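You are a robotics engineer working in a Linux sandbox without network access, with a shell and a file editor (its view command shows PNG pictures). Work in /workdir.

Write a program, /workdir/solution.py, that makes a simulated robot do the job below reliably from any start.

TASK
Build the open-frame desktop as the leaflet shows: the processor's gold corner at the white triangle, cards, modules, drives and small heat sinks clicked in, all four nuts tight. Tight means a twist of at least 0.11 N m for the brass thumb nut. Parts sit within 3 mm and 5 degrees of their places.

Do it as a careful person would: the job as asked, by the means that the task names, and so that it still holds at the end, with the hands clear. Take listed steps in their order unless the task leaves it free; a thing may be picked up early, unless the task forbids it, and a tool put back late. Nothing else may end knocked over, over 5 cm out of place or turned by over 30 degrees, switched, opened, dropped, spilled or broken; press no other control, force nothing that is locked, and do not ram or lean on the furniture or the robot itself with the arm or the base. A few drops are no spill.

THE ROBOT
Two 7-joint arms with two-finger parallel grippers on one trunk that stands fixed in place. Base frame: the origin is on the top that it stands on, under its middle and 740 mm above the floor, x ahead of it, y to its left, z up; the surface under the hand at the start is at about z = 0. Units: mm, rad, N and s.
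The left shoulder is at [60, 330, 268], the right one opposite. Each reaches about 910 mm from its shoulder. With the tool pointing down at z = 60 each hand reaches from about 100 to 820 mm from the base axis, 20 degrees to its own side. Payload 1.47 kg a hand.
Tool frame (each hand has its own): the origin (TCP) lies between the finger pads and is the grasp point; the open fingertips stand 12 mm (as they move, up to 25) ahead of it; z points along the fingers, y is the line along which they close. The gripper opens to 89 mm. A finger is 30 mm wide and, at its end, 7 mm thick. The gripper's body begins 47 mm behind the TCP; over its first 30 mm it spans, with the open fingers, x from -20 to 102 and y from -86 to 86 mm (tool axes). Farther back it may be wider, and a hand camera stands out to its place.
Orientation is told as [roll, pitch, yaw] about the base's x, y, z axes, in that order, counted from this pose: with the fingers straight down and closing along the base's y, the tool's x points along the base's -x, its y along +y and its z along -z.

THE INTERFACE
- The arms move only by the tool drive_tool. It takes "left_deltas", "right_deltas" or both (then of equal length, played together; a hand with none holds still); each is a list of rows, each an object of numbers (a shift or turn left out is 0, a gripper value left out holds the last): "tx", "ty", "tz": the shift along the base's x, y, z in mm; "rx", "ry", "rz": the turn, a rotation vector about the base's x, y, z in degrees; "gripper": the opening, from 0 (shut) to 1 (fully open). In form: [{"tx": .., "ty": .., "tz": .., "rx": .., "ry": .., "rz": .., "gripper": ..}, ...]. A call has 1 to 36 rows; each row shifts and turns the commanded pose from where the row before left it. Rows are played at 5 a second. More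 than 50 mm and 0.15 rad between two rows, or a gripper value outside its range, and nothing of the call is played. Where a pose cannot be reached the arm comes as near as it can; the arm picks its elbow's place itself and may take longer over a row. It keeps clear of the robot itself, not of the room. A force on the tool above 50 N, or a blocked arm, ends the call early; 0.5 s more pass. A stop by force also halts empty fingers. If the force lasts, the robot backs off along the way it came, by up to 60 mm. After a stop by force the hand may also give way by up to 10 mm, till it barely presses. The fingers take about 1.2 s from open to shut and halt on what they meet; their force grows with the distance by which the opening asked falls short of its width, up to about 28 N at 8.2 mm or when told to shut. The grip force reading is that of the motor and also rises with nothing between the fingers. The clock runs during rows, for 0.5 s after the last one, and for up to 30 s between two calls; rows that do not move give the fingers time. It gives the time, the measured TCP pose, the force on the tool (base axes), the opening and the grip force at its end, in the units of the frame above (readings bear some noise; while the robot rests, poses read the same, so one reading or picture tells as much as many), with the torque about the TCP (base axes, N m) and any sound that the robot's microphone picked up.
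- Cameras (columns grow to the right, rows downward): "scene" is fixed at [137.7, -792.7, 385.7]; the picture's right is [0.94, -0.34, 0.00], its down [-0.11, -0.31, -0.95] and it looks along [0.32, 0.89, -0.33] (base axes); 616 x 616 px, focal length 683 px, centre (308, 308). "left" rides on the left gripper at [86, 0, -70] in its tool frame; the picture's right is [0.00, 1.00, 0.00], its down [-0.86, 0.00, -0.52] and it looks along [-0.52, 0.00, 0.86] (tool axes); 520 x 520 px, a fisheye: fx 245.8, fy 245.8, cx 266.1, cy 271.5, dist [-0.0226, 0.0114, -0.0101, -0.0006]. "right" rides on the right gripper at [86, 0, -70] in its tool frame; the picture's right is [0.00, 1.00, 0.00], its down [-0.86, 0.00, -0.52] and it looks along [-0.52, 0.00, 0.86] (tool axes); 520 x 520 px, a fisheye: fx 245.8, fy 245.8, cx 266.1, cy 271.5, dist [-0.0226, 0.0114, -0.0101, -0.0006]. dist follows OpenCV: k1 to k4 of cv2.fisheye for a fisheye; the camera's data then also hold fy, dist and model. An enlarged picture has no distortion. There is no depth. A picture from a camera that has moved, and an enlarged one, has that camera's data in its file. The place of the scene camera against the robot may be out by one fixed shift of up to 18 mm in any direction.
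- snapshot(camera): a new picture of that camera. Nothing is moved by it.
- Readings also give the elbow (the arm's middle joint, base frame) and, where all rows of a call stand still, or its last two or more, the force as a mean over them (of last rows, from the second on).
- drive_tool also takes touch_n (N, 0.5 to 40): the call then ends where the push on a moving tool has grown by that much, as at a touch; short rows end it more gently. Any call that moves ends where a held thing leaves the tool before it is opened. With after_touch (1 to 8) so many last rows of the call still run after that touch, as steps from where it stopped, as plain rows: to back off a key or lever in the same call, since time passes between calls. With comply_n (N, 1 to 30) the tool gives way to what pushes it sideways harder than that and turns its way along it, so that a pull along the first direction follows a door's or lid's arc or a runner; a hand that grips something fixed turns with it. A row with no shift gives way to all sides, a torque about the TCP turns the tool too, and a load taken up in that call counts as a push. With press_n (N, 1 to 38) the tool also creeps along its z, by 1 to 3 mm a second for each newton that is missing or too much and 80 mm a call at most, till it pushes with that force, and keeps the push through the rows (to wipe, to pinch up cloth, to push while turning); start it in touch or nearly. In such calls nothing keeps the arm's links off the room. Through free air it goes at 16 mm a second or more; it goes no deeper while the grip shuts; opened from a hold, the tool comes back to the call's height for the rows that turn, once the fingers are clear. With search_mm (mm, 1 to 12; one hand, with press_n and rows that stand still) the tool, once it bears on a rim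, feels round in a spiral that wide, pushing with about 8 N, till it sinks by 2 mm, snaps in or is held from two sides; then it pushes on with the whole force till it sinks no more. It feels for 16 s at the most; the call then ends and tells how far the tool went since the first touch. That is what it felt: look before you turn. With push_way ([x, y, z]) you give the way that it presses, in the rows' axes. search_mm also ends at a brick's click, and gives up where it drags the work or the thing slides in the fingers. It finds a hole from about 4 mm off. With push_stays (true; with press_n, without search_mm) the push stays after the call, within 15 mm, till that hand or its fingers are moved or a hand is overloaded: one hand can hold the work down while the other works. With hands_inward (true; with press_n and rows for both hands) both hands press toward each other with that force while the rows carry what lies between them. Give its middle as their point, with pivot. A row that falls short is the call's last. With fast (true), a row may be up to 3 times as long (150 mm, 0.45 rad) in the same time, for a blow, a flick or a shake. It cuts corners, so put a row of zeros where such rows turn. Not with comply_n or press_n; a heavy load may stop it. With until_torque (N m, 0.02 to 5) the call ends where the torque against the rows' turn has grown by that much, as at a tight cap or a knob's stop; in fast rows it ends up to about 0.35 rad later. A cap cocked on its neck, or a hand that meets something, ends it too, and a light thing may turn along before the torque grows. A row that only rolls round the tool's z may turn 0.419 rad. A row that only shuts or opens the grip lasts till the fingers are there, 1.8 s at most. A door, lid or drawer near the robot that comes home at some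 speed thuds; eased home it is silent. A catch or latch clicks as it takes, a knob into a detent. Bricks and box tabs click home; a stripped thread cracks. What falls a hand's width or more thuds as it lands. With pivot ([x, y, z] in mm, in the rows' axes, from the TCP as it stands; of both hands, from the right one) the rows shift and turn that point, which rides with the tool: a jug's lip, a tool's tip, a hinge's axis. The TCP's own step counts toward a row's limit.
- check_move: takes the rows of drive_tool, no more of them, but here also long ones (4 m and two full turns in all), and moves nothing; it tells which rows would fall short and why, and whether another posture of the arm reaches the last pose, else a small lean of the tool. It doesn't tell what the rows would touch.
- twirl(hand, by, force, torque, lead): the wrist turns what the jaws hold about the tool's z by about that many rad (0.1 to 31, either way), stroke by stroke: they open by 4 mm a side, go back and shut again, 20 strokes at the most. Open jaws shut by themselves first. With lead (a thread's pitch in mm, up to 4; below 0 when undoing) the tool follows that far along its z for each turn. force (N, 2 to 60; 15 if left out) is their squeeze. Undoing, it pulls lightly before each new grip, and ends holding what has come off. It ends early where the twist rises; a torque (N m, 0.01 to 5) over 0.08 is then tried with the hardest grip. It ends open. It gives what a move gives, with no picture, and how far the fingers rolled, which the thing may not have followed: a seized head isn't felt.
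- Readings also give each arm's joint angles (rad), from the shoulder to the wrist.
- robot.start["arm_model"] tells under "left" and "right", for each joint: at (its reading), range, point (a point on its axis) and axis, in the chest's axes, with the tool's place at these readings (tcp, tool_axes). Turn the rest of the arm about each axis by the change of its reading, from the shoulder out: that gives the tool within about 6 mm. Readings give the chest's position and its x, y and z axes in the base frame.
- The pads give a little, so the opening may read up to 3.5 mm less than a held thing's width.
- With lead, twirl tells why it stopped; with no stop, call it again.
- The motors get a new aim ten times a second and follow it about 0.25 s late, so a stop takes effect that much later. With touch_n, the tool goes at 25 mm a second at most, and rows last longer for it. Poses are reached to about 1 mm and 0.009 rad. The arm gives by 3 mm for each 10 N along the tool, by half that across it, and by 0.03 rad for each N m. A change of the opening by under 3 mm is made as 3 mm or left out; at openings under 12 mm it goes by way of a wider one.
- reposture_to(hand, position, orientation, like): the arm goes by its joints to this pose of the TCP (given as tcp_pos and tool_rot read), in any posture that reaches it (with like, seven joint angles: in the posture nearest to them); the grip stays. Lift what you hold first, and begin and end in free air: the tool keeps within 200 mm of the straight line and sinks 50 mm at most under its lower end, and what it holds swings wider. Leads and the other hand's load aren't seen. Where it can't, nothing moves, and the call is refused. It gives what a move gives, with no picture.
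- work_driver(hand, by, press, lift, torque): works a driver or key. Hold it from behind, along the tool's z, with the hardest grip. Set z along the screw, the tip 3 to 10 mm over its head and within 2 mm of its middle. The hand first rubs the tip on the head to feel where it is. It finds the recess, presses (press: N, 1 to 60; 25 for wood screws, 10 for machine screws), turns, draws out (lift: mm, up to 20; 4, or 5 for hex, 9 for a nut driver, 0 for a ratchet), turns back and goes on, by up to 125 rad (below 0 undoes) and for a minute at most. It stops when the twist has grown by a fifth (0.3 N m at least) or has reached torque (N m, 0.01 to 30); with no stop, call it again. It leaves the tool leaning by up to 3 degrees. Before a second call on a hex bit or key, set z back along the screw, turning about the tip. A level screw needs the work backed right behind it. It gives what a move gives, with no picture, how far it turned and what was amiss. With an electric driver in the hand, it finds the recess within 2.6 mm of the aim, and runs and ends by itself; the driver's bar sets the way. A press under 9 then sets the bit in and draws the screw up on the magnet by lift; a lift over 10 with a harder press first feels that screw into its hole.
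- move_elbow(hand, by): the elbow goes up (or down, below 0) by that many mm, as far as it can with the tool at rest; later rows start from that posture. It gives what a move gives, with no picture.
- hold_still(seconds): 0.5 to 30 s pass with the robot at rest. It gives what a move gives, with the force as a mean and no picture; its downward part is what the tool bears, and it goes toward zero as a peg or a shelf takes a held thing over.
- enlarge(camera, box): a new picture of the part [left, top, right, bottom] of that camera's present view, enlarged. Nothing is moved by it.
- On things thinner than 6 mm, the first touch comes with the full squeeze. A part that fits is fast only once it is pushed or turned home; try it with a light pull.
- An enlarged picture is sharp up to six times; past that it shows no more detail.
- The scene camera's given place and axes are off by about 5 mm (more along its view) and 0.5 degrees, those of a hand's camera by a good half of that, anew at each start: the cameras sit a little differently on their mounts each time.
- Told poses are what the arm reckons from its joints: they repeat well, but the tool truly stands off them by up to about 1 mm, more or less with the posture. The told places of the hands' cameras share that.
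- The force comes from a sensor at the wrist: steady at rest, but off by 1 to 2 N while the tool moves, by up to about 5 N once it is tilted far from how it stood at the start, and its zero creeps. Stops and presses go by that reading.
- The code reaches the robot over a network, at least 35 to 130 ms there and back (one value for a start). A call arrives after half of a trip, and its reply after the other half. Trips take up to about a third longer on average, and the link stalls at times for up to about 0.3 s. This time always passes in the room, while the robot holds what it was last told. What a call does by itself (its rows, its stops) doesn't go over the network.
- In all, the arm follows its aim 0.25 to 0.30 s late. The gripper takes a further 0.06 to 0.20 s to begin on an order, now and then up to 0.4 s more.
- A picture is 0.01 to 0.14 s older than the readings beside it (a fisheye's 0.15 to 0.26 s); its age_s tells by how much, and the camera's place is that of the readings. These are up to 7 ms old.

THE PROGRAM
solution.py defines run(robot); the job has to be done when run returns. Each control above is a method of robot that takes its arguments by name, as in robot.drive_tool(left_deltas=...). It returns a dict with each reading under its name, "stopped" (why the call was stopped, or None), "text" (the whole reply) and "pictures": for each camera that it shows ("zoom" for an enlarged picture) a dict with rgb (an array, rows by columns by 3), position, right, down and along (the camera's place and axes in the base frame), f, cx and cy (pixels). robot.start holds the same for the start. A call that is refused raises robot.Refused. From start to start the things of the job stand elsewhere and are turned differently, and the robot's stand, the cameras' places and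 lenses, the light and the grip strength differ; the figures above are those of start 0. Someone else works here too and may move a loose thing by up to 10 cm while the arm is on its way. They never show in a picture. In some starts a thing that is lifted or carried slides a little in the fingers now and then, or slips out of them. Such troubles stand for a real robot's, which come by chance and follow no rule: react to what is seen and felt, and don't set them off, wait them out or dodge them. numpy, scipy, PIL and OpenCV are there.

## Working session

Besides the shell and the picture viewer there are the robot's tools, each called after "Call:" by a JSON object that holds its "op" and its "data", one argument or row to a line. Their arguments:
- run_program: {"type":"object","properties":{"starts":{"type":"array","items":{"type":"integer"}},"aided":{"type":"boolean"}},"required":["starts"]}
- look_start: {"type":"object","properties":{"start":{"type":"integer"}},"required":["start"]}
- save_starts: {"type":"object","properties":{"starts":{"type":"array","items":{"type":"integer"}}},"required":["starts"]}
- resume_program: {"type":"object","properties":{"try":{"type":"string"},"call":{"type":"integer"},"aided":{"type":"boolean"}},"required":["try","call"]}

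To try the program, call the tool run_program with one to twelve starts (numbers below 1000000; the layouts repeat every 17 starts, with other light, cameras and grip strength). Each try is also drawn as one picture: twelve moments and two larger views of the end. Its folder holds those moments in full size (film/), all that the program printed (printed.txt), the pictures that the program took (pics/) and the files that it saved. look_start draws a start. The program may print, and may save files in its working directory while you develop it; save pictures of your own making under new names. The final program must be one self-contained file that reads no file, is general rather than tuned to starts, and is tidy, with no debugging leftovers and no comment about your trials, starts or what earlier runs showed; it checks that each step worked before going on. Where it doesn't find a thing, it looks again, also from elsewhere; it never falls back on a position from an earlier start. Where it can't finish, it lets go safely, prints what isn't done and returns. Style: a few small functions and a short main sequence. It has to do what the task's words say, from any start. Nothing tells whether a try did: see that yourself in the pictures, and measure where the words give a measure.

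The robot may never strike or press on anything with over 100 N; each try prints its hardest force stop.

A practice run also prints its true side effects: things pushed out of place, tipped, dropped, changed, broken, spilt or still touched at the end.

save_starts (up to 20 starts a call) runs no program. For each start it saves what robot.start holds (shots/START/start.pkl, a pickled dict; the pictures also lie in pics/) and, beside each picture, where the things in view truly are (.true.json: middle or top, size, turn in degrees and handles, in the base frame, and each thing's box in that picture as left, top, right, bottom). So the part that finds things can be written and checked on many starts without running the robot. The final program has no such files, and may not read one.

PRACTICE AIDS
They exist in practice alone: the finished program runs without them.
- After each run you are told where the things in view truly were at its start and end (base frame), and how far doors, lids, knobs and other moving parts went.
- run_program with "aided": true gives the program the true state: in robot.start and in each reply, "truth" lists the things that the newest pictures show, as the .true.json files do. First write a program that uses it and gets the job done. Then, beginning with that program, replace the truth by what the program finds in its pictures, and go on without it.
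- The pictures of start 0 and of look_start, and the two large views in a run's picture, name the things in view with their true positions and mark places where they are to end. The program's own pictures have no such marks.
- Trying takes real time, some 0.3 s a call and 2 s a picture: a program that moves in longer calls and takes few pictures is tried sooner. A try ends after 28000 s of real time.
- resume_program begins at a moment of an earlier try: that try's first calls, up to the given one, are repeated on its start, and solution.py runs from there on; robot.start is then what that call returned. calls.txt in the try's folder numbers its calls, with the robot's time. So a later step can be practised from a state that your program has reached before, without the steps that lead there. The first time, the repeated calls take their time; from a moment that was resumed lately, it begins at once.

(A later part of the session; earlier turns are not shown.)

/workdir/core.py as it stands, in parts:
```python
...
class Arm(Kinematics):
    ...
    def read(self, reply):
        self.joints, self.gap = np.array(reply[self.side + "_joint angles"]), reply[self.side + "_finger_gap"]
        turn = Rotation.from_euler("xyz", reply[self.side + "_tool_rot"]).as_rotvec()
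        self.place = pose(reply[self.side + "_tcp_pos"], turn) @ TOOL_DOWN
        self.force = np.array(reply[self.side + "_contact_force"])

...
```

```bash
cd /workdir && cat src/a_geometry.py src/b_shapes.py; cat off.py; cat t7.py; cat t12.py
```

```text
"""Builds the open-frame desktop with two arms, their hand cameras and a box model of every part.

Units are mm, rad and N. Poses are 4 x 4 matrices, often stacked; "a_in_b" is the pose of a in the axes of b.
"""
import collections
import contextlib
import copy
import itertools
from dataclasses import dataclass, field
from functools import cached_property, lru_cache

import cv2
import numpy as np
from scipy.spatial import ConvexHull
from scipy.spatial.transform import Rotation

RNG = np.random.default_rng(0)
X, Y, Z = np.eye(3)
DEG = np.pi / 180


class Trouble(Exception):
    """A step that did not work."""


class Refusal(Trouble):
    """A call that the robot did not take."""


class Slip(Exception):
    """A part that has left the fingers, which makes the whole plan for it void."""


# ---------------------------------------------------------------- geometry

def unit(v):
    return v / np.maximum(np.linalg.norm(v, axis=-1, keepdims=True), 1e-9)


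def pose(shift=(0, 0, 0), turn=(0, 0, 0)):
    """Pose from a shift and a rotation vector."""
    shift, turn = np.broadcast_arrays(np.asarray(shift, float), np.asarray(turn, float))
    out = np.zeros(shift.shape[:-1] + (4, 4))
    out[..., :3, :3] = Rotation.from_rotvec(turn.reshape(-1, 3).copy()).as_matrix().reshape(shift.shape + (3,))
    out[..., :3, 3], out[..., 3, 3] = shift, 1
    return out


def pose_of_axes(origin, x, y, z):
    return np.vstack([np.column_stack([x, y, z, origin]), [0, 0, 0, 1]]).astype(float)


def inv(poses):
    return np.linalg.inv(poses)


def turn_of(poses):
    return Rotation.from_matrix(poses[..., :3, :3].reshape(-1, 3, 3)).as_rotvec().reshape(poses.shape[:-2] + (3,))


def turned(poses, vectors):
    return vectors @ np.swapaxes(poses[..., :3, :3], -1, -2)


def placed(poses, points):
    return turned(poses, points) + (poses[..., None, :3, 3] if np.ndim(points) > 1 else poses[..., :3, 3])


def nudged(poses, steps):
    """Poses shifted along and turned about the outer axes, each about its own origin."""
    out = pose(turn=steps[..., 3:]) @ poses
    out[..., :3, 3] = poses[..., :3, 3] + steps[..., :3]
    return out


def step_between(start, goal):
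    """The step by which nudged takes start to goal."""
    return np.concatenate([goal[..., :3, 3] - start[..., :3, 3], turn_of(goal @ inv(start))], -1)


def ring(middle, radius, count=8):
    angles = np.arange(count) * 2 * np.pi / count
    return middle + radius * np.c_[np.cos(angles), np.sin(angles), 0 * angles]


def turns_about(axis, count):
    return pose(turn=np.arange(count)[:, None] * 2 * np.pi / count * axis)


def levelled(place, height):
    """The pose at another height, with its z turned to the vertical."""
    axis = place[:3, 2]
    return nudged(place, np.r_[0, 0, height - place[2, 3], np.cross(axis, np.sign(axis[2]) * Z)])


def raised(poses, height):
    return pose(height * Z) @ poses


def backed(tools, distance):
    return tools @ pose(-distance * Z)


@dataclass
class Boxes:
    """Rounded boxes: the poses of their middles (..., n, 4, 4), half sizes (n, 3) and rounding radii (n)."""
    poses: np.ndarray
    half: np.ndarray
    radius: np.ndarray

    @staticmethod
    def of(rows):
        """From rows of x0, x1, y0, y1, z0, z1 and, if wanted, a radius that is added all round."""
        rows = np.array([tuple(row) + (0,) * (7 - len(row)) for row in rows], float).reshape(-1, 7)
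        low, high = rows[:, 0:6:2], rows[:, 1:6:2]
        return Boxes(pose((low + high) / 2), np.abs(high - low) / 2, rows[:, 6])

    def at(self, poses):
        return Boxes(poses[..., None, :, :] @ self.poses, self.half, self.radius)

    def __add__(self, other):
        stack = np.broadcast_shapes(self.poses.shape[:-3], other.poses.shape[:-3])
        poses = [np.broadcast_to(b.poses, stack + b.poses.shape[-3:]) for b in (self, other)]
        return Boxes(np.concatenate(poses, -3), np.vstack([self.half, other.half]), np.r_[self.radius, other.radius])

    def __getitem__(self, which):
        return Boxes(self.poses[..., which, :, :], self.half[which], self.radius[which])

    def extent(self):
        return np.einsum("...nij,nj->...ni", np.abs(self.poses[..., :3, :3]), self.half) + self.radius[:, None]

    def clearance(self, other, limit=30.0):
        """The least gap to the other boxes, up to limit, for each set in the stack; below 0 they overlap."""
        stack = np.broadcast_shapes(self.poses.shape[:-3], other.poses.shape[:-3])
        count = int(np.prod(stack))
        a, b, a_extent, b_extent = (np.broadcast_to(v, stack + v.shape[-n:]).reshape((count,) + v.shape[-n:]) for v, n in
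                                    ((self.poses, 3), (other.poses, 3), (self.extent() + limit, 2), (other.extent(), 2)))
        (a_low, a_high), (b_low, b_high) = ((p[..., :3, 3] - e, p[..., :3, 3] + e) for p, e in ((a, a_extent), (b, b_extent)))
        gaps = np.full(count, float(limit))
        for first in range(0, count if len(self.half) else 0, 200):
            some = slice(first, first + 200)
            s, j = np.nonzero(((b_low[some] < a_high[some].max(1)[:, None]) & (b_high[some] > a_low[some].min(1)[:, None])).all(2))
            s += first
            pairs, i = np.nonzero(((b_low[s, j, None] < a_high[s]) & (b_high[s, j, None] > a_low[s])).all(2))
            s, j = s[pairs], j[pairs]
            np.minimum.at(gaps, s, box_gap(a[s, i], self.half[i], b[s, j], other.half[j]) - self.radius[i] - other.radius[j])
        return gaps.reshape(stack)


def box_gap(a, a_half, b, b_half):
    """The widest gap between paired boxes along their separating axes."""
    b_axes = np.swapaxes(b[:, :3, :3], 1, 2) @ a[:, :3, :3]
    offset = np.einsum("ni,nij->nj", b[:, :3, 3] - a[:, :3, 3], a[:, :3, :3])
    a_axes = np.broadcast_to(np.eye(3), b_axes.shape)
    near_b = offset
    for _ in range(2):
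        near_a = np.clip(near_b, -a_half, a_half)
        along_b = np.clip(np.einsum("nij,nj->ni", b_axes, near_a - offset), -b_half, b_half)
        near_b = offset + np.einsum("ni,nij->nj", along_b, b_axes)
    crossed = np.cross(a_axes[:, :, None], b_axes[:, None]).reshape(-1, 9, 3)
    axes = unit(np.concatenate([a_axes, b_axes, crossed, (near_b - near_a)[:, None]], 1) + 1e-7)
    reach = np.abs(axes) @ a_half[..., None] + np.abs(axes @ np.swapaxes(b_axes, 1, 2)) @ b_half[..., None]
    return (np.abs(axes @ offset[..., None]) - reach)[..., 0].max(1, initial=-np.inf)
# ---------------------------------------------------------------- shapes

# Colours as they show beside the table's blue: red, green, blue, then how far hue and brightness may differ.
COLOURS = {"table": (95, 122, 150, 0.06, 0.4), "grey": (128, 138, 144, 0.07, 0.42), "black": (24, 29, 34, 0.08, 0.45),
           "white": (180, 185, 186, 0.08, 0.42), "dark": (48, 56, 64, 0.07, 0.5), "green": (34, 86, 54, 0.17, 0.42),
           "gold": (180, 155, 50, 0.22, 0.5), "brass": (112, 90, 30, 0.24, 0.5), "yellow": (100, 95, 26, 0.22, 0.5),
           "red": (145, 32, 29, 0.3, 0.5), "blue": (24, 64, 140, 0.2, 0.5), "orange": (215, 130, 48, 0.2, 0.45),
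           "teal": (42, 160, 165, 0.2, 0.45), "purple": (125, 70, 178, 0.18, 0.45), "steel": (85, 95, 104, 0.08, 0.9),
           "ochre": (118, 102, 42, 0.26, 0.55), "any": (110, 120, 125, 0.6, 1.0)}
PALETTE = np.array(list(COLOURS.values()))
WHITE, GOLD = list(COLOURS).index("white"), list(COLOURS).index("gold")


def prism(colour, outline, low, high, axis=2):
    """A convex outline drawn out along an axis: its colour and its two rings of corners."""
    return colour, np.array([np.roll(np.c_[outline, np.full(len(outline), h)], axis + 1, 1) for h in (low, high)], float)


def box(colour, x0, x1, y0, y1, z0, z1):
    return prism(colour, [(x0, y0), (x1, y0), (x1, y1), (x0, y1)], z0, z1)


def block(colour, x, y, x_size, y_size, z0, z1):
    return box(colour, x - x_size / 2, x + x_size / 2, y - y_size / 2, y + y_size / 2, z0, z1)


def rod(colour, u, v, radius, low, high, axis=2):
    return prism(colour, ring((u, v, 0), 1.01 * radius, 16)[:, :2], low, high, axis)


def moved(solids, place):
    return [(colour, placed(place, rings)) for colour, rings in solids]


def massive(solids):
    """The corners of the solids, but for mere markings."""
    return [rings for _, rings in solids if np.ptp(rings, axis=(0, 1)).min() > 0.6]


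def bounds(solids):
    return Boxes.of(np.c_[rings.min((0, 1)), rings.max((0, 1))].ravel() for rings in massive(solids))


class Shape:
    """Convex solids, with points spread over their edges and faces."""

    def __init__(self, solids):
        self.solids = solids
        self.corners = np.vstack([rings.reshape(-1, 3) for _, rings in solids])
        self.low, self.high = self.corners.min(0), self.corners.max(0)
        self.middle, self.radius = (self.low + self.high) / 2, np.linalg.norm(self.high - self.low) / 2
        self.faces, self.first_faces, colours = [], [], []
        for colour, (low, high) in solids:
            self.first_faces.append(len(self.faces))
            self.faces += [low, high] + list(np.stack([low, np.roll(low, 1, 0), np.roll(high, 1, 0), high], 1))
            colours += [list(COLOURS).index(colour)] * (len(low) + 2)
        self.colours = np.array(colours)
        self.owners = np.searchsorted(self.first_faces, np.arange(len(colours)), "right") - 1
        normals = unit(np.array([np.cross(face[1] - face[0], face[2] - face[0]) for face in self.faces]))
        middles = np.array([face.mean(0) for face in self.faces])
        outward = middles - np.array([rings.mean((0, 1)) for _, rings in solids])[self.owners]
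        self.normals = normals * np.sign((normals * outward).sum(1))[:, None]
        self.offsets = (self.normals * middles).sum(1)

    def depth_inside(self, points):
        return -np.maximum.reduceat(points @ self.normals.T - self.offsets, self.first_faces, 1).min(1)

    @cached_property
    def edges(self):
        """Points on the edges, and the edges' directions."""
        ends = np.concatenate([np.stack(pair, 1) for _, (low, high) in self.solids for pair in
                               ((low, np.roll(low, 1, 0)), (high, np.roll(high, 1, 0)), (low, high))])
        shares = np.concatenate([np.repeat((1, 1, 4 / max(4, len(low))), len(low)) for _, (low, _) in self.solids])
        lengths = np.linalg.norm(ends[:, 1] - ends[:, 0], axis=1) * shares
        marks = np.arange(0.3, lengths.sum(), max(np.sqrt(self.radius) / 6, lengths.sum() / 6000))
        which = np.searchsorted(np.cumsum(lengths), marks)
        along = unit(ends[which, 1] - ends[which, 0])
        points = ends[which, 1] - along * ((np.cumsum(lengths)[which] - marks) / shares[which])[:, None]
        free = self.depth_inside(points) < 0.02
        return points[free], along[free]

    @cached_property
    def skin(self):
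        """Points spread evenly over the open surface, and the faces that they lie on."""
        fans = [(k, face[0], face[i], face[i + 1]) for k, face in enumerate(self.faces) for i in range(1, len(face) - 1)]
        faces, a, b, c = (np.array(column) for column in zip(*fans))
        areas = np.linalg.norm(np.cross(b - a, c - a), axis=1)
        which = RNG.choice(len(fans), 2500, p=areas / areas.sum())
        points = (RNG.dirichlet((1, 1, 1), len(which))[..., None] * np.stack([a, b, c], 1)[which]).sum(1)
        free = np.all([self.depth_inside(points + lift * self.normals[faces[which]]) < 0 for lift in (0.3, 2.5)], 0)
        return points[free], faces[which][free]

    def cast(self, origin, rays):
        """How far rays from the origin go till they meet the shape, and the faces that they meet."""
        depths, faces = np.full(len(rays), np.inf), np.zeros(len(rays), int)
        slabs = (np.array([self.low, self.high])[:, None] - origin) / (rays + 1e-12)
        near = np.flatnonzero(slabs.min(0).max(1) <= slabs.max(0).min(1) + 0.01)
        if len(near):
            rates = self.normals.astype(np.float32) @ rays[near].T.astype(np.float32) + np.float32(1e-12)
            steps = (self.offsets - self.normals @ origin).astype(np.float32)[:, None] / rates
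            entries = np.where(rates < 0, steps, np.float32(-1))
            entry = np.maximum.reduceat(entries, self.first_faces)
            leave = np.minimum.reduceat(np.where(rates > 0, steps, np.float32(1e9)), self.first_faces)
            entry[(entry > leave) | (entry < 0)] = np.inf
            depths[near] = entry.min(0)
            faces[near] = ((entries == entry.min(0)) & (self.owners[:, None] == entry.argmin(0))).argmax(0)
        return depths, faces
"""offline benches: live(run) from a try's pictures, old(s) from the stored layouts"""
from dev import *
import os,types,functools
from core import *
import core as C
def truth(s):
    T={}
    for f in glob.glob(f'/workdir/shots/{s%17}/pics/*.true.json'):
        for t in json.load(open(f))['things']: T[t['name'],tuple(t['centre'])]=t
    for t in data(s%17)['truth'].values(): T[t['name'],tuple(t['centre'])]=t
    return list(T.values())
def err(T,p,place): return min([np.linalg.norm(placed(place,p.shape.middle)-t['centre']) for t in T if t['name'].endswith(p.name)] or [-1])
def bench_of(st): return Bench(types.SimpleNamespace(start=st))
def live(run,first=8,last=27):
    b=bench_of(pickle.load(open(f'/workdir/runs/{run}/start.pkl','rb'))); s=pickle.load(open(f'/workdir/runs/{run}/state_survey.pkl','rb'))
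    b.set_walls(*s['walls'])
    for a,(m,g,_,_) in zip(b.arms,s['arms']): a.mount[:]=m
    for t,(n,l,k,d) in zip([b.frame,b.leaflet,*b.racks],s['things']): t.local=l
    calls=[l.split() for l in open(f'/workdir/runs/{run}/dev.txt') if ' repos ' in l]; V=[]
    for f in sorted(glob.glob(f'/workdir/runs/{run}/pics/*zoom*.png')):
        n=int(os.path.basename(f).split('_')[0])
        if n>s['n']: continue
        side=[c[3] for c in calls if int(c[0])<n][-1]; a=b.arms[side=='r']; V.append((n,View(load(f),a.mount,a.gains))); a.gains=V[-1][1].gains
    return b,[v for n,v in sorted(V,key=lambda x:x[0])][first:last]
def old(s):
    M=mounts(); D=data(s); b=bench_of(pickle.load(open(f'/workdir/shots/{s}/start.pkl','rb'))); L=pickle.load(open(f'/workdir/data/lay{s}.pkl','rb'))
    for t,p in zip([b.frame,b.leaflet,*b.racks],L): t.put(p)
    V=[View(r[1],M[s,r[0]].copy(),riders=[(hand_shape(89),r[3])]) for r in D['survey']]
    b.set_walls(table_edge(V,0,b.leaflet.place[0,3]+120),table_edge(V,1,b.left-40)+6)
    return b,V
_sh={}
def shp(sol):
    k=pickle.dumps([r.round(2).tolist() for c,r in sol[:3]]+[len(sol)])
    if k not in _sh: _sh[k]=Shape([(c.replace('metal','steel'),r) for c,r in sol])
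    return _sh[k]
def unpack(d):
    v=View.__new__(View); v.rgb=cv2.imdecode(d['jpg'],1); v.lens=d['lens']; v.told=d['told']; v.mount=d['mount']; v.gains=d['gains']; v.riders=[(shp(s),p) for s,p in d['riders']]; return v
def surveyed(s,racks=True):
    run=glob.glob(f'/workdir/runs/01[67]_start{s%17+17}')[0]
    b=bench_of(pickle.load(open(f'{run}/start.pkl','rb'))); st=pickle.load(open(f'{run}/state_survey.pkl','rb')); b.set_walls(*st['walls'])
    for a,(m,g,_,_) in zip(b.arms,st['arms']): a.mount[:]=m
    for t,(n,l,k,d) in zip([b.frame,b.leaflet,*(b.racks if racks else [])],st['things']): t.local=l
    return b,rebalance(b,[unpack(d) for d in pickle.load(open(f'{run}/views.pkl','rb'))])
def mosaic(V,x0=-50,x1=720,y0=-520,y1=740,s=1.,z=0):
    U,W=np.meshgrid(np.arange(y1,y0,-1/s),np.arange(x1,x0,-1/s)); P=np.stack([W,U,0*U+z],-1); best=np.full(U.shape,1e9); out=np.zeros(U.shape+(3,))
    for v in V:
        px=v.pixels(P); c=np.linalg.norm((P-v.camera[:3,3])[...,:2],axis=-1)+1e6*~v.shows(P)+3e5*(px[...,1]>v.lens['cy']+.42*v.lens['f']); m=(c<best)&(c<1e6); out[m]=v.colours(px)[m]; best[m]=c[m]
    return out.clip(0,255).astype(np.uint8)
def rebalance(b,V):
    for v in V:
        a=min(b.arms,key=lambda a:np.abs(a.mount-v.mount).max()); v.gains=a.tint*table_gains(v.rgb*a.tint,.08)[1]
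    return V
@functools.lru_cache()
def bench_at(run,tag='survey'):
    b=bench_of(pickle.load(open(f'/workdir/runs/{run}/start.pkl','rb'))); s=pickle.load(open(f'/workdir/runs/{run}/state_{tag}.pkl','rb'))
    things=[b.frame,b.leaflet,*b.racks,*b.parts]; bases=things+list(b.arms); b.set_walls(*s['walls']); b.unknown=Boxes(*s['unknown'])
    for a,(m,*_) in zip(b.arms,s['arms']): a.mount[:]=m
    for t,(n,l,k,done) in zip(things,s['things']): t.local=l; t.base=None if k is None else bases[k]
    return b
def stored(run,k,who=None):
    t=[x for x in open(f'/workdir/runs/{run}/dev.txt').read().split('=====')[1:] if x.split()[0]==str(k)][0]; out=[]
    for w,n in re.findall(r'fit (\w+) #(\d+)',t):
        if who and w not in who: continue
        d=pickle.load(open(f'/workdir/runs/{run}/ov/{int(n):04d}_{w}.pkl','rb')); d['views']=rebalance(bench_at(run),[unpack(v) for v in d['views']]); d['others']=[(shp(s),p) for s,p in d['others']]; d['who']=w; d['n']=int(n); out.append(d)
    return out
def crop(v,S,T,size=260,g=.8,ov=False):
    u=v.pixels(placed(T,S.corners)); c=(u.max(0)+u.min(0))/2; h=int(min(260,np.ptp(u,axis=0).max()*.58))
    im=cv2.getRectSubPix(overlay(v,[(S,T)],g=g) if ov else gam((v.rgb*v.gains).clip(0,255),g),(2*h,2*h),tuple(c.tolist())); return cv2.resize(im,(size,size),interpolation=cv2.INTER_AREA)
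from off import *
import time,sys
def g(p,place,grip): t=place@grip.tools[0]; return 'w%.0f l%.0f'%(grip.widths[0],np.arccos(-t[2,2].clip(-1,1))/DEG)
def found(s):
    B,_=surveyed(s)
    for p,l in zip(B.parts,pickle.load(open(f'data/found{s}.pkl','rb'))): p.local=l
    back,right=B.back,B.racks[0].outline()[:,1].min(); B.unknown=Boxes.of([(back-260,back,-900,right-8,0,60),(back-145,back,-900,right-130,0,260)])
    return B
if __name__=='__main__':
  cache={}
  for s in map(int,sys.argv[2:]):
    B=found(s); o=[]; t00=time.time()
    for p in [p for step in B.steps for p in sorted(step,key=lambda p:is_blocked(B,p))]:
        if p.name in cache: p.grips=cache[p.name]
        if p.local is not None and (sys.argv[1]=='all' or any(k in p.name for k in sys.argv[1].split(','))):
            t0=time.time(); cache[p.name]=G=p.grips; d=''
            try:
                arm,ch=choose(B,p,[(a,at_pick(B,a,p,G)[0]) for a in B.arms]); grip=ch[0]; d=arm.side[0].upper()+g(p,p.place,grip)+' c%.1f'%grip.costs[0]
                while len(ch)>1:
                    arm.held=p; p.base=arm; p.local=inv(grip.tools[0]); meeting(B,arm,p,ch[1]); arm.held=None; arm=arm.other; arm.held=p; p.base=arm; p.local=inv(ch[1].tools[0])
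                    ch[1].costs[:]=0; arm,ch=choose(B,p,[(arm,ch[1])]); grip=ch[0]; d+='>'+arm.side[0].upper()+'w%.0f'%grip.widths[0]
                    if len(d)>40: break
                c,seat,_=at_seat(B,arm,p,grip); d+=' %s c%.1f'%(g(p,seat[0],grip).split()[1],c[0])
            except Trouble as e: d+='FAIL '+str(e)[:12]
            for a in B.arms: a.held=None
            o.append('%s[%s]'%(p.name.split()[-1 if 'nut' in p.name or 'cooler' in p.name else 0][:3],d))
        p.put(B.frame.place@p.seats[0],B.frame)
    print(s,*o,'%.0fs'%(time.time()-t00),flush=True)
from off import *
def stray(run,n):
    d=pickle.load(open(f'runs/{run}/stray_{n}.pkl','rb')); bench_at.cache_clear(); b=bench_at(run,'s%d'%n)
    st=pickle.load(open(f'runs/{run}/state_s{n}.pkl','rb'))
    for t,(nm,l,k,dn) in zip([b.frame,b.leaflet,*b.racks,*b.parts],st['things']): t.done,t.strayed=dn
    d['views']=rebalance(b,[unpack(v) for v in d['views']]); d['part']=b.parts[d['k']]; return b,d
def strays(run): return sorted(int(f.split('_')[-1][:-4]) for f in glob.glob(f'runs/{run}/stray_*.pkl'))
if __name__=='__main__':
    run='019_start45'; n=[n for n in strays(run) if n>830][1]; b,d=stray(run,n); ims=[]
    for p in b.parts[5:9]:
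        S=b.frame.place@p.seats[0]; T,q=fit(p.shape,S,d['views'],np.array([1,1,3,.03,.03,.01]),b.sights(p)); print(step_between(S,T).round(2),q)
    for v in d['views']: ims.append(crop(v,b.parts[4].shape,b.parts[4].place,420))
    save('v/a.png',tile(ims,3))
```

```bash
cd /workdir && cat exp.py exp_sub.py exp_drop.py; cat devlog.py; cat t39.py; ls runs | tail -15; cp -r src src_029
```

```text
import sys; sys.path.insert(0,'/workdir')
import devlog
_run=run
def run(robot):
    devlog.install(globals()); devlog.install_work(globals())
    spy=devlog.Spy(robot); _run(spy); devlog.final(spy)
import sys; sys.path.insert(0,'/workdir')
import devlog
_run=run
KEEP=[13,3,4,5]
def run(robot):
    devlog.install(globals()); devlog.install_work(globals())
    dice=devlog.DICE
    devlog.PLAN.update({k:str(dice.choice(['low','lift','carry','carry','hover'])) for k in ()})
    devlog.log('PLAN',devlog.PLAN)
    s0=globals()['survey']
    def survey(bench):
        s0(bench); bench.steps=[[bench.parts[k]] for k in KEEP]
        if bench.frame.place[1,3]>160:
            coin=bench.parts[13]; locate(bench,coin)
            arm,(grip,*_)=choose(bench,coin,[(a,at_pick(bench,a,coin,coin.grips)[0]) for a in bench.arms])
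            _,joints=at_pick(bench,arm,coin,grip); bench.park(arm.other); take(bench,arm,coin,grip,joints[0]); arm.held=None; c=coin.middle; coin.put(coin.place)
            for _ in range(4):
                home=arm.aim; ax=home[:3,1]; deg=14
                arm.open_to(11); arm.slide(pose(c,-deg/2*DEG*ax)@pose(-c)@home); arm.open_to(0); arm.slide(pose(c,deg/2*DEG*ax)@pose(-c)@home); arm.open_to(11); arm.slide(home)
            withdraw(arm,3)
    globals()['survey']=survey
    spy=devlog.Spy(robot); _run(spy); devlog.final(spy)
import sys; sys.path.insert(0,'/workdir')
import devlog
_run=run
def run(robot):
    devlog.install(globals()); devlog.install_work(globals())
    dice=devlog.DICE
    devlog.PLAN.update({int(k):str(dice.choice(['low','lift','carry','carry','hover'])) for k in dice.choice(19,7,replace=False)})
    devlog.log('PLAN',devlog.PLAN)
    spy=devlog.Spy(robot); _run(spy); devlog.final(spy)
"""logging wrappers used only while developing"""
import pickle,time,sys,os,functools,numpy as np,cv2
sys.path.insert(0,'/workdir')
LOG=open('dev.txt','w'); N=[0]; T0=time.time(); TRUTH={}; ROBOT=[None]; FITS=[]; JOINTS=False
def log(*a): print(*a,file=LOG,flush=True)
def r(x,n=1): return (np.round(np.asarray(x,float),n)+0).tolist()
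JLAST={}; HP=[]; CAP=[1e9]; DROP=[]; BENCH=[None]; PLAN={}; GL=[None]; DICE=np.random.default_rng()
class GiveUp(BaseException): pass
def callers():
    f=sys._getframe(); out=[]
    while f: out.append(f.f_code.co_name); f=f.f_back
    return out
def inject(spy,name,k):
    arms=[a for a in BENCH[0].arms if a.held]
    if len(arms)!=1: return
    a=arms[0]; who=callers(); phase=DROP[0]; side=a.side
    if k.get('hand',side)!=side or a.other.side+'_deltas' in k or name=='enlarge': return
    if not (phase=='low' and 'pick' in who and 'touch_n' not in k and name=='drive_tool' or phase=='lift' and 'check_hold' in who or phase=='carry' and name=='reposture_to' or phase=='hover' and 'offer' in who and 'check_hold' in who): return
    DROP.clear(); G=GL[0]
    if phase=='carry':
        j=a.joints+DICE.uniform(.15,.9)*(np.array(k['like'])-a.joints); t=a.tool(j)
        try: spy.reposture_to(hand=side,position=t[:3,3].tolist(),orientation=G['Rotation'].from_matrix((t@G['inv'](G['TOOL_DOWN']))[:3,:3]).as_euler('xyz').tolist(),like=j.tolist())
        except spy.Refused: pass
    log('INJECT',phase,spy.last[side+'_tcp_pos'])
    spy.drive_tool(**{side+'_deltas':[{'gripper':min(1,(a.gap+14)/89)}]*2}); spy.drive_tool(**{side+'_deltas':[{'gripper':0}]})
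class Spy:
    def __init__(s,robot): pickle.dump(robot.start,open('start.pkl','wb')); s._r=robot; s.start=robot.start; s.Refused=robot.Refused; s.last=None
    def __getattr__(s,name):
        f=getattr(s._r,name)
        def g(**k):
            if N[0]>CAP[0]: CAP[0]=1e9; raise GiveUp()
            if DROP: inject(s,name,k)
            N[0]+=1
            try: rep=f(**k)
            except s.Refused as e: log(N[0],name,'REFUSED',e); raise
            for t in rep.get('truth') or []: TRUTH.setdefault(t['name'],[]).append((N[0],t))
            if name not in('enlarge','snapshot'):
                s.last=rep; opts={a:b for a,b in k.items() if not a.endswith('_deltas') and a not in('like','position','orientation')}
                side=k.get('hand') or ('left' if 'left_deltas' in k else 'right' if 'right_deltas' in k else None)
                rows=k.get(str(side)+'_deltas'); d=''
                if rows: d='%dx'%len(rows)+str({a:round(b*(1 if a=='gripper' else len(rows)),2) for a,b in rows[0].items() if abs(b)>.004 or a=='gripper'})
                extra={a:b for a,b in rep.items() if b and 'joints allow' not in a and not a.startswith(('left','right','chest','stopped in','hardest')) and a not in('text','pictures','time','truth','stops so far','head pan, tilt')}
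                if 'stopped' in extra: extra['stopped']=extra['stopped'].split(':',1)[-1][:55]
                if side: log(' ',N[0],'t%.0f'%rep['time'],name[:5],side[0],d.replace("'",''),str(opts).replace("'",''),'->',r(rep[side+'_tcp_pos']),'F',r(rep[side+'_contact_force']),'g',rep[side+'_finger_gap'],extra or '',*(['J',r(rep[side+'_joint angles'],2),'E',r(rep[side+'_elbow'],0)] if name=='twirl' or 'blocked' in str(rep['stopped']) or JOINTS else []))
                if name=='reposture_to':
                    dj=np.array(rep[side+'_joint angles'])-k['like']
                    if np.abs(dj).max()>.2: log('     UNLIKE',r(k['like'],2),r(rep[side+'_joint angles'],2),'from',r(JLAST.get(side,0),2))
                for sd in('left','right'): JLAST[sd]=rep[sd+'_joint angles']
                hp=[l for l in rep['text'].split('\n') if l.startswith('hardest')]
                if hp!=HP: HP[:]=hp; log('     HARD',hp)
                if 'search_mm' in k or (rep.get('heard') and rep['heard']!='snap'): log('     TEXT',' | '.join(l for l in rep['text'].split('\n') if not l.startswith(('left_','right_','chest','time')))[:600])
            return rep
        return g
def truths(name): return TRUTH.get(name,TRUTH.get('brass '+name,[]))[-12:]
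def near(name,p):
    c=[t['centre'] for n,t in TRUTH.get(name,TRUTH.get('brass '+name,[]))[-12:]]
    return r(min((p-np.array(x) for x in c),key=np.linalg.norm)) if c else ''
def install(G):
    log('ENV',{k:v for k,v in os.environ.items() if 'THREAD' in k},cv2.getNumThreads())
    fit0=G['fit']; depth=[0]
    def wrap(name,show=None):
        f=G[name]
        @functools.wraps(f)
        def g(*a,**k):
            t0=time.time(); depth[0]+=1
            try: out=f(*a,**k)
            except G['Trouble'] as e: log(name,'TROUBLE',e); raise
            finally: depth[0]-=1
            if show: log(name,show(a,k,out),'(%.1fs)'%(time.time()-t0))
            return out
        G[name]=g
    wrap('search',lambda a,k,o:'%s r%d q%.2f at %s up %s err %s'%(a[1].name,a[4],o[1],r(G['placed'](o[0],a[1].shape.middle)),r(o[0][2,:3],2),near(a[1].name,G['placed'](o[0],a[1].shape.middle))))
    s0=G['search_strayed']
    def search_strayed(bench,part,views,around,radius,marked=()):
        save_state(bench,'s%d'%N[0]); out=s0(bench,part,views,around,radius,marked)
        pickle.dump(dict(k=bench.parts.index(part),first=part.first_place,olds=[[o.station[2] is v.station[2] for o in bench.first_views].index(True) for v in marked],views=[pack(v) for v in views],around=around,radius=radius,out=out,truth=truths(part.name)),open('stray_%d.pkl'%N[0],'wb'))
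        log('  truth',[(n,t['centre'],t['tilt']) for n,t in truths(part.name)[-(4 if 'nut' in part.name else 2 if 'memory' in part.name else 1):]]); return out
    G['search_strayed']=search_strayed; GL[0]=G
    wrap('calibrate',lambda a,k,o:'%s q%.2f %s'%(a[1].side,o,r(G['step_between'](np.eye(4),a[1].mount)*[1,1,1,1e3,1e3,1e3])))
    wrap('choose',lambda a,k,o:'%s %s %s'%(a[1].name,o[0].side,[(r(g.widths[0]),r(g.tools[0,:3,3],0),r(g.tools[0,:3,2],2),r(g.costs[0])) for g in o[1]]))
    for n in('locate','meeting','take','offer','lay_down'): wrap(n)
    wrap('roll_home',lambda a,k,o:'ROLLED %s'%o); wrap('press_home',lambda a,k,o:'PRESSED %s'%o); wrap('screw_down',lambda a,k,o:'SCREWED %s after %.1f'%(o,a[1].turned))
    f1=G['follow']
    def follow(bench,thing,views):
        p=thing.place; f1(bench,thing,views); log('follow',thing.name,r(G['step_between'](p,thing.place)*[1,1,1,57,57,57]))
    G['follow']=follow
    m0=G['measure']
    def measure(thing,view,spread,wide,others,axes=np.eye(4),stretch=0.,rivals=()):
        shape,guess=thing.shape,thing.place; out=m0(thing,view,spread,wide,others,axes,stretch,rivals); who=sys._getframe(1).f_code.co_name
        c=G['pose'](shape.middle); d=G['step_between'](guess@c,out[0]@c); R=axes[:3,:3]; v=view
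        log('  fit',who,'#%d'%N[0],'q%.2f'%out[1],'d',r(d[:3]@R,2),r(d[3:]@R*57.3),'f%d'%v.lens['f'],'err',near(thing.name,(out[0]@c)[:3,3]))
        os.makedirs('ov',exist_ok=True)
        im=(255*(v.rgb/255)**.7).astype(np.uint8); p=G['placed'](out[0],shape.edges[0]); p=p[v.sees(p,[(shape,out[0])]+list(others))]
        u=np.rint(v.pixels(p)).astype(int); im[u[:,1],u[:,0]]=im[u[:,1]+1,u[:,0]]=im[u[:,1],u[:,0]+1]=(255,0,255); cv2.imwrite('ov/%04d_%s.jpg'%(N[0],who),im[:,:,::-1])
        pickle.dump(dict(solids=shape.solids,guess=guess,out=out,spread=spread,axes=axes,others=[(s.solids,p) for s,p in others],views=[pack(v)]),open('ov/%04d_%s.pkl'%(N[0],who),'wb'))
        return out
    G['measure']=measure
def install_work(G):
    i0,h0,s0,f0=G['install'],G['height_above'],G['survey'],G['find_parts']
    def install(bench,part):
        k=bench.parts.index(part); log('=====',k,part.name); save_state(bench,k); BENCH[0]=bench; CAP[0]=N[0]+600; DROP[:]=[PLAN[k]] if k in PLAN else []
        try: i0(bench,part)
        except GiveUp: log('GAVE UP')
        CAP[0]=1e9; DROP.clear()
        log('RESULT',part.done); failed=not part.done; part.done=True
        if failed:
            print('FAILED',part.name); part.local=part.place; part.base=None
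            for a in bench.arms:
                if a.held: a.held=None; a.open_to(89)
    def height_above(bench,part,seat):
        d=G['step_between'](bench.frame.place@seat,part.place); log('HEIGHT',sys._getframe(1).f_code.co_name[:4],r(d[:3]@bench.frame.place[:3,:3],1)); return h0(bench,part,seat)
    def survey(bench): s0(bench); save_state(bench,'survey'); log('walls',bench.back,bench.left)
    def find_parts(bench,views): save_views(views,'views.pkl'); f0(bench,views)
    def say(*a):
        log('SAY',*a)
        if not PLAN: print(*a)
    G.update(install=install,height_above=height_above,survey=survey,find_parts=find_parts,print=say)
def save_state(b,tag):
    things=[b.frame,b.leaflet,*b.racks,*b.parts]; bases=things+list(b.arms)
    pickle.dump(dict(n=N[0],walls=(b.back,b.left),unknown=(b.unknown.poses,b.unknown.half,b.unknown.radius),arms=[(a.mount,a.tint,a.aim,a.first_view.lens) for a in b.arms],
      things=[(t.name,t.local,bases.index(t.base) if t.base else None,(getattr(t,'done',False),getattr(t,'strayed',False))) for t in things]),open('state_%s.pkl'%tag,'wb')); log('STATE',tag,'call',N[0],'real %.0f'%(time.time()-T0),'cpu %.0f'%time.process_time())
def load_state(G,b,path):
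    s=pickle.load(open(path,'rb')); things=[b.frame,b.leaflet,*b.racks,*b.parts]; bases=things+list(b.arms); N[0]=s['n']
    b.set_walls(*s['walls']); b.unknown=G['Boxes'](*s['unknown'])
    for a,(m,g,aim,_) in zip(b.arms,s['arms']): a.mount[:]=m; a.aim=aim
    for t,(n,l,k,done) in zip(things,s['things']): t.local=l; t.base=None if k is None else bases[k]; t.done,t.strayed=done
def resume(G,robot,run,tag):
    s=int(run.split('start')[1]); st=pickle.load(open(f'/workdir/shots/{s%17}/start.pkl','rb')) if not os.path.exists(f'/workdir/runs/{run}/start.pkl') else pickle.load(open(f'/workdir/runs/{run}/start.pkl','rb'))
    now=robot.start; robot.start=st; b=G['Bench'](robot); pickle.dump(st,open('start.pkl','wb'))
    rep=robot._r.hold_still(seconds=0.5) 
    for a in b.arms: a.read(rep)
    log('resumed',[r(a.joints,2) for a in b.arms])
    load_state(G,b,f'/workdir/runs/{run}/state_{tag}.pkl'); N[0]+=1
    return b
def pack(v): return dict(jpg=cv2.imencode('.png',v.rgb)[1],lens=v.lens,told=v.told,mount=v.mount.copy(),gains=v.gains,riders=[(s.solids,p) for s,p in v.riders])
def save_views(views,name): pickle.dump([pack(v) for v in views],open(name,'wb'))
def final(spy):
    b=BENCH[0]; N0=N[0]
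    if b is None or not TRUTH: return
    CAP[0]=1e9
    try: b.look(b.frame.outline(),420)
    except Exception: pass
    spy.snapshot(camera='scene'); out=[]; fy=truths('computer frame')[-1][1]['yaw']
    for name,L in TRUTH.items():
        for t in {tuple(t['centre']):t for n,t in L if n==L[-1][0]}.values():
            dy=(t['yaw']-fy+45)%90-45
            if np.linalg.norm(np.array(t['centre'])[:2]-b.frame.middle[:2])<200 and (t['tilt']>1 or abs(dy)>1.5): out.append('%s t%d y%d'%(name.split()[0][:6],t['tilt'],dy))
    print('ASKEW',*out); log('ASKEW',*out)
from off import *
import sys,re
names=sys.argv[1].split(',')
chains=[]
for f in sorted(glob.glob('runs/026_start*/dev.txt')):
    run=os.path.dirname(f); cur=None; name=''
    for l in open(f):
        if l.startswith('====='): name=l; cur=None
        if not any(n in name for n in names): continue
        if l.startswith('  fit take'): cur=[]; chains.append((run[-2:]+name[8:14],cur))
        if l.startswith('HEIGHT'): cur=None
        if l.startswith('  fit check_hold') and cur is not None and 'err [' in l:
            n=int(re.search(r'#(\d+)',l).group(1)); cur.append((f'{run}/ov/{n:04d}_check_hold.pkl',np.array(eval(l.split('err')[1]))))
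nar=np.array([0.7,0.3,1.2,0.008,0.015,0.008])
V={'old':lambda F,g,dn:F(g,nar),
   'bias':lambda F,g,dn:F(pose(1.2*dn)@g,nar*[1,1,1.7,1,1,1]),
   'bias2':lambda F,g,dn:F(pose(1.0*dn)@g,nar*[.6,1,1.7,1,.5,1]),
   'two':lambda F,g,dn:best_of([F(g,nar),F(pose(3*dn)@g,nar)]),
   'two2':lambda F,g,dn:best_of([F(g,nar*[.6,1,1,1,.5,1]),F(pose(3*dn)@g,nar*[.6,1,1,1,.5,1])]),
   'z3':lambda F,g,dn:F(g,nar*[.6,1,2.5,1,.5,1])}
V={k:V[k] for k in ('old','z3')}; V['mid']=lambda F,g,dn:F(g,np.array([.5,.3,2.6,.008,.01,.008]))
R={k:[] for k in V}; TAG=[]
for tag,ch in chains:
    if len(ch)<2: continue
    D=[pickle.load(open(p,'rb')) for p,_ in ch]; sh=Shape(D[0]['solids']); st=0.003+0.5/sh.radius; c=pose(sh.middle); o=[]
    VV=[(unpack(d['views'][0]),[(shp(a),p) for a,p in d['others']]) for d in D]
    for k,fn in V.items():
        loc0=loc=inv(D[0]['axes'])@D[0]['guess']
        for d,(v,oth) in zip(D,VV):
            ax=d['axes']; cl=ax[:3,1]; dn=cl[2]*cl-Z
            p,q=fn(lambda g,s:fit(sh,g,[v],s,oth,ax,stretch=st),ax@loc,dn); loc=inv(ax)@p
        e=((p@c)[:3,3]-((d['out'][0]@c)[:3,3]-ch[-1][1]))@ax[:3,:3]; pitch=step_between(loc0,loc)[4]*57.3
        R[k].append(np.r_[e,pitch]); o.append('%s %s'%(k,np.round(R[k][-1][[0,2,3]],1)))
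    TAG.append(tag[2:])
TAG=np.array(TAG)
for t in dict.fromkeys(TAG):
    print(t,(TAG==t).sum(),*['%s %s'%(k,np.round(np.percentile(np.abs(np.array(R[k])[TAG==t]),80,axis=0),1)) for k in V])
026_start76
027_start2
028_start2
029_start77
029_start78
029_start79
029_start80
029_start81
029_start82
029_start83
029_start84
029_start85
029_start86
029_start90
029_start91
```

```bash
cd /workdir && export OMP_NUM_THREADS=1 OPENBLAS_NUM_THREADS=1; cat t41.py; timeout 200 python3 t41.py 2>&1 | tail -30; head -c 1500 runs/029_start81/calls.txt; grep -n "^ *103[6-9] " runs/029_start81/dev.txt; ls runs/029_start81 | head -50
```

```text
from off import *
import re,ast
for run in sorted(glob.glob('runs/02[69]_*')):
    L=open(run+'/dev.txt').read().split('\n')
    for i,l in enumerate(L):
        if 'UNLIKE' in l and 'left the tool' in L[i-1]:
            like,now,frm=[np.array(ast.literal_eval(x)) for x in re.findall(r'\[.*?\]',l)]
            b=bench_at(run[5:]); a=b.arms[' repos r' in L[i-1]]
            ts=np.linspace(0,1,101); J=frm+ts[:,None]*(like-frm); k=np.linalg.norm(J-now,axis=1).argmin()
            T=a.tool(J); t=a.tool(now)
            chord=np.linspace(T[0,:3,3],T[-1,:3,3],101)
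            print(run[-2:],L[i-1].split()[0],'frac',ts[k],'dj',(now-J[k]).round(2),'span',(like-frm).round(1),'\n   from',T[0,:3,3].round(),'to',T[-1,:3,3].round(),'at',t[:3,3].round(),'mine',T[k,:3,3].round(),'off path',np.linalg.norm(T[:,:3,3]-t[:3,3],axis=1).min().round(),'off chord',np.linalg.norm(chord-t[:3,3],axis=1).min().round(),'minz',T[:,2,3].min().round(), re.search(r'F \[.*?\]',L[i-1])[0])
            k2=np.linalg.norm(T[:,:3,3]-t[:3,3],axis=1).argmin(); print('   by position frac',ts[k2],'turn off (deg)',(step_between(T[k2],t)[3:]/DEG).round(1),'least turn off',(np.linalg.norm(step_between(T,t)[:,3:],axis=1).min()/DEG).round(1), 'stray',np.linalg.norm(T[:,:3,3]-chord,axis=1).max().round())
            w=step_between(T[0],T[-1])[3:]; S=pose(turn=ts[:,None]*w)@T[0]; e=np.linalg.norm(step_between(S,t)[:,3:],axis=1)
            print('   slerp total',(np.linalg.norm(w)/DEG).round(),'frac',ts[e.argmin()],'off',(e.min()/DEG).round(1),'| per joint frac',((now-frm)/(like-frm+1e-9)).round(2).tolist(),(now-frm).round(2).tolist())
77 290 frac 0.11 dj [-0.01 -0.03 -0.02 -0.02 -0.01  0.07 -0.12] span [ 0.1 -1.2 -0.   1.7 -0.9 -0.8 -0.3] 
   from [ 316. -332.   93.] to [ 244. -107.  156.] at [ 341. -306.  136.] mine [ 329. -319.  110.] off path 9.0 off chord 49.0 minz 93.0 F [0.3, -0.3, 3.1]
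   by position frac 0.24 turn off (deg) [2.  5.9 0.7] least turn off 4.3 stray 75.0
   slerp total 72.0 frac 0.17 off 2.5 | per joint frac [0.0, 0.14, 0.67, 0.1, 0.12, 0.02, 0.54] [0.0, -0.16, -0.02, 0.17, -0.11, -0.02, -0.15]
81 1038 frac 0.32 dj [ 0.09  0.19 -0.   -0.24 -0.25  0.36  0.02] span [ 0.3  0.   0.5 -0.4  1.7  0.8  3.5] 
   from [494. 531.  83.] to [402. -53. 214.] at [520. 413.  87.] mine [519. 398.  88.] off path 1.0 off chord 48.0 minz 83.0 F [1.1, -3.5, -0.2]
   by position frac 0.29 turn off (deg) [15.5 15.8 -3.3] least turn off 20.3 stray 99.0
   slerp total 153.0 frac 0.0 off 63.9 | per joint frac [0.59, 19.0, 0.31, 0.97, 0.18, 0.75, 0.32] [0.2, 0.19, 0.17, -0.36, 0.3, 0.63, 1.13]
85 736 frac 0.4 dj [ 0.02 -0.07 -0.03  0.09 -0.02 -0.08  0.05] span [-1.2 -0.1 -0.   0.9  1.3  0.2 -0.7] 
   from [371. -52. 219.] to [354. 188. 158.] at [341. 115. 138.] mine [341. 101. 142.] off path 6.0 off chord 41.0 minz 136.0 F [5.1, 9.7, -4.5]
   by position frac 0.45 turn off (deg) [ 5.  -7.2 -1.2] least turn off 5.4 stray 82.0
   slerp total 122.0 frac 0.36 off 19.6 | per joint frac [0.38, 1.1, 1.25, 0.5, 0.39, 0.0, 0.33] [-0.48, -0.11, -0.05, 0.43, 0.52, 0.0, -0.23]
86 1016 frac 0.0 dj [0. 0. 0. 0. 0. 0. 0.] span [-0.3 -1.2  0.   0.5 -0.3  0.6 -0.1] 
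   from [462. 526. 179.] to [156. 506. 307.] at [462. 526. 179.] mine [462. 526. 179.] off path 0.0 off chord 0.0 minz 179.0 F [-0.1, 0.6, -0.5]
   by position frac 0.0 turn off (deg) [ 0.  0. -0.] least turn off 0.0 stray 44.0
   slerp total 21.0 frac 0.0 off 0.0 | per joint frac [-0.0, -0.0, 0.0, 0.0, -0.0, 0.0, -0.0] [0.0, 0.0, 0.0, 0.0, 0.0, 0.0, 0.0]
1 10.2 s reposture_to
2 11.9 s reposture_to
3 13.0 s hold_still
4 13.1 s enlarge
5 15.1 s reposture_to
6 16.2 s hold_still
7 16.3 s enlarge
8 19.7 s reposture_to
9 20.8 s hold_still
10 20.9 s enlarge
11 24.3 s reposture_to
12 25.4 s hold_still
13 25.4 s enlarge
14 29.5 s reposture_to
15 32.4 s reposture_to
16 34.6 s reposture_to
17 35.7 s hold_still
18 35.8 s enlarge
19 38.6 s reposture_to
20 39.7 s hold_still
21 39.8 s enlarge
22 43.5 s reposture_to
23 44.6 s hold_still
24 44.7 s enlarge
25 47.1 s reposture_to
26 48.2 s hold_still
27 48.3 s enlarge
28 56.2 s reposture_to
29 58.9 s reposture_to
30 60.0 s hold_still
31 60.1 s enlarge
32 61.8 s reposture_to
33 62.9 s hold_still
34 63.0 s enlarge
35 65.0 s reposture_to
36 66.1 s hold_still
37 66.2 s enlarge
38 68.4 s reposture_to
39 70.1 s reposture_to
40 71.2 s hold_still
41 71.3 s enlarge
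42 73.6 s reposture_to
43 74.7 s hold_still
44 74.8 s enlarge
45 76.7 s reposture_to
46 77.8 s hold_still
47 77.9 s enlarge
48 80.2 s reposture_to
49 81.3 s hold_still
50 81.4 s enlarge
51 83.6 s reposture_to
52 84.7 s hold_still
53 84.8 s enlarge
54 86.5 s reposture_to
55 87.6 s hold_still
56 87.7 s enlarge
57 91.9 s reposture_to
58 94.1 s reposture_to
59 95.2 s hold_still
60 95.3 s enlarge
61 96.8 s reposture_to
62 98.0 s hold_still
63 98.0 s enlarge
64 100.5 s reposture_to
65 101.6 s hold_still
66 101.7 s enlarge
67 107.8 s reposture_to
68 108.9 s hold_still
69 109.0 s enlarge
70 111.8 s reposture_to
71 112.9 s hold_still
72 113.0 s enlarg977:  1037 t2368 repos l  {hand: left} -> [493.8, 528.9, 81.7] F [0.4, 0.8, -1.0] g 22.0 
978:  1038 t2370 repos l  {hand: left} -> [519.6, 410.9, 87.7] F [1.1, -3.5, -0.2] g 0.0 {'stopped': ' the held thing left the tool; the commanded pose is no', 'stopped (left hand)': 'the held thing left the tool; the commanded pose is now the measured one'}
981:  1039 t2374 repos l  {hand: left} -> [182.8, 395.8, 302.7] F [1.2, -0.2, 0.0] g 0.0 
calls.txt
dev.txt
film
film.png
ov
pics
printed.txt
solution.py
start.pkl
state_0.pkl
state_1.pkl
state_10.pkl
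state_11.pkl
state_12.pkl
state_13.pkl
state_14.pkl
state_15.pkl
state_16.pkl
state_17.pkl
state_18.pkl
state_2.pkl
state_3.pkl
state_4.pkl
state_5.pkl
state_6.pkl
state_7.pkl
state_8.pkl
state_9.pkl
state_s1087.pkl
state_s1097.pkl
state_s1227.pkl
state_s1236.pkl
state_s237.pkl
state_s246.pkl
state_survey.pkl
stray_1087.pkl
stray_1097.pkl
stray_1227.pkl
stray_1236.pkl
stray_237.pkl
stray_246.pkl
views.pkl
```

```bash
cd /workdir && cat runs/02[4-9]_*/dev.txt | grep "TEXT" | sed -e 's/[-0-9.]\+/N/g' | cut -c1-330 | sort | uniq -c | sort -rn | head -20; grep -h "search_mm" runs/029_start79/dev.txt | head -5 | cut -c1-420
python3 - <<'E'
import glob,re,collections
S=collections.defaultdict(collections.Counter)
for f in glob.glob('/workdir/runs/02[69]_*/dev.txt'):
    for t in open(f).read().split('=====')[1:]:
        name=t.split('\n')[0].split(None,1)[1]
        p=re.findall(r'PRESSED (\w+)',t)
        S[name]['inhand' if not p else ','.join(x[0] for x in p)]+=1
for k,v in S.items(): print(k,dict(v))
E
```

```text
    401      TEXT fingers rolled: N | strokes: N
    181      TEXT head pan, tilt: [N, N] | fingers rolled: N | strokes: N
     52      TEXT fingers rolled: N | strokes: N | stopped: the twist at the wrist rose to the torque asked for
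     42      TEXT left joints allow a turn about the tool's z of: [N, N] | the left tool went since the first touch: [N, N, N] | stopped in row N (left hand): it sank and bears again, or is held from two sides; the commanded pose is now the measured one
     39      TEXT head pan, tilt: [N, N] | hardest press of base, trunk or arm so far: N N | stops so far: N | fingers rolled: N | strokes: N
     37      TEXT right joints allow a turn about the tool's z of: [N, N] | the right tool went since the first touch: [N, N, N] | stopped in row N (right hand): it sank and bears again, or is held from two sides; the commanded pose is now the measured one
     34      TEXT right joints allow a turn about the tool's z of: [N, N] | the right tool went since the first touch: [N, N, N]
     26      TEXT right joints allow a turn about the tool's z of: [N, N] | the right tool went since the first touch: [N, N, N] | head pan, tilt: [N, N]
     20      TEXT right joints allow a turn about the tool's z of: [N, N] | the right tool went since the first touch: [N, N, N] | head pan, tilt: [N, N] | stopped in row N (right hand): it sank and bears again, or is held from two sides; the commanded pose is now the measured one
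     19      TEXT left joints allow a turn about the tool's z of: [N, N] | the left tool went since the first touch: [N, N, N] | head pan, tilt: [N, N] | stopped in row N (left hand): it sank and bears again, or is held from two sides; the commanded pose is now the measured one
     12      TEXT left joints allow a turn about the tool's z of: [N, N] | the left tool went since the first touch: [N, N, N] | heard: snap | stopped in row N (left hand): it sank and bears again, or is held from two sides; the commanded pose is now the measured one
     12      TEXT head pan, tilt: [N, N] | fingers rolled: N | strokes: N | stopped: the twist at the wrist rose to the torque asked for
     11      TEXT left joints allow a turn about the tool's z of: [N, N] | the left tool went since the first touch: [N, N, N]
      6      TEXT right joints allow a turn about the tool's z of: [N, N] | the right tool went since the first touch: [N, N, N] | heard: snap | stopped in row N (right hand): it sank and bears again, or is held from two sides; the commanded pose is now the measured one
      4      TEXT right joints allow a turn about the tool's z of: [N, N] | the right tool went since the first touch: [N, N, N] | head pan, tilt: [N, N] | heard: snap | stopped in row N (right hand): it sank and bears again, or is held from two sides; the commanded pose is now the measured one
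      4      TEXT right joints allow a turn about the tool's z of: [N, N] | the right tool went since the first touch: [N, N, N] | hardest press of base, trunk or arm so far: N N | stops so far: N
      4      TEXT left joints allow a turn about the tool's z of: [N, N] | the left tool went since the first touch: [N, N, N] | head pan, tilt: [N, N] | hardest press of base, trunk or arm so far: N N | stops so far: N | stopped in row N (left hand): it sank and bears again, or is held from two sides; the commanded pose is now the meas
      4      TEXT head pan, tilt: [N, N] | hardest press of base, trunk or arm so far: N N | stops so far: N | fingers rolled: N | strokes: N | stopped: the twist at the wrist rose to the torque asked for
      3      TEXT left joints allow a turn about the tool's z of: [N, N] | the left tool went since the first touch: [N, N, N] | stops so far: N | stopped in row N (left hand): it sank and bears again, or is held from two sides; the commanded pose is now the measured one
      3      TEXT left joints allow a turn about the tool's z of: [N, N] | the left tool went since the first touch: [N, N, N] | head pan, tilt: [N, N] | heard: snap | stopped in row N (left hand): it sank and bears again, or is held from two sides; the commanded pose is now the measured one
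  398 t678 drive r 5x{} {press_n: 10, push_way: [0, 0, -1], search_mm: 2.5} -> [303.5, 219.5, 105.9] F [0.3, 0.4, 0.6] g 17.7 {'stopped': ' it sank and bears again, or is held from two sides; th', 'the right tool went since the first touch': [-0.3, -0.7, -0.3]}
  469 t898 drive r 5x{} {press_n: 10, push_way: [0, 0, -1], search_mm: 2.5} -> [355.1, 171.6, 105.8] F [0.8, 0.7, 0.3] g 18.0 {'stopped': ' it sank and bears again, or is held from two sides; th', 'the right tool went since the first touch': [-0.5, -0.8, -0.2]}
  542 t1119 drive l 5x{} {press_n: 10, push_way: [0, 0, -1], search_mm: 2.5} -> [352.5, 221.4, 106.3] F [1.6, 0.3, -0.3] g 17.7 {'stopped': ' it sank and bears again, or is held from two sides; th', 'the left tool went since the first touch': [-1.0, 0.0, 0.1]}
  614 t1337 drive r 5x{} {press_n: 10, push_way: [0, 0, -1], search_mm: 2.5} -> [305.9, 169.5, 105.6] F [0.7, 0.9, 0.3] g 18.0 {'stopped': ' it sank and bears again, or is held from two sides; th', 'the right tool went since the first touch': [-0.6, -0.8, -0.1]}
  868 t2052 drive r 5x{} {press_n: 10, push_way: [0, 0, -1], search_mm: 2.5} -> [219.3, 130.9, 69.6] F [-5.1, 6.0, 5.4] g 52.1 {'the right tool went since the first touch': [0.2, -0.2, -2.4]}
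processor {'inhand': 24}
chipset heat sink {'inhand': 18, 'T': 3, 'F,F': 1, 'F,F,T': 1}
regulator heat sink {'T': 7, 'inhand': 15, 'F,F': 1}
processor cooler {'inhand': 23}
cooler fan {'inhand': 23}
thumb nut {'inhand': 94}
memory stick {'T': 15, 'inhand': 30, 'F,F,T': 1}
power module {'T': 2, 'inhand': 20, 'F,F,F,F,T': 1}
flash module {'inhand': 22, 'F,F,F,F,F,F,F,F': 1}
coin cell {'inhand': 23}
network card {'T': 18, 'F,F': 1, 'F,T': 1, 'F,F,T': 2, 'inhand': 1}
graphics card {'T': 23}
orange disk drive {'inhand': 23}
teal disk drive {'inhand': 22, 'T': 1}
purple disk drive {'inhand': 20, 'T': 3}
```

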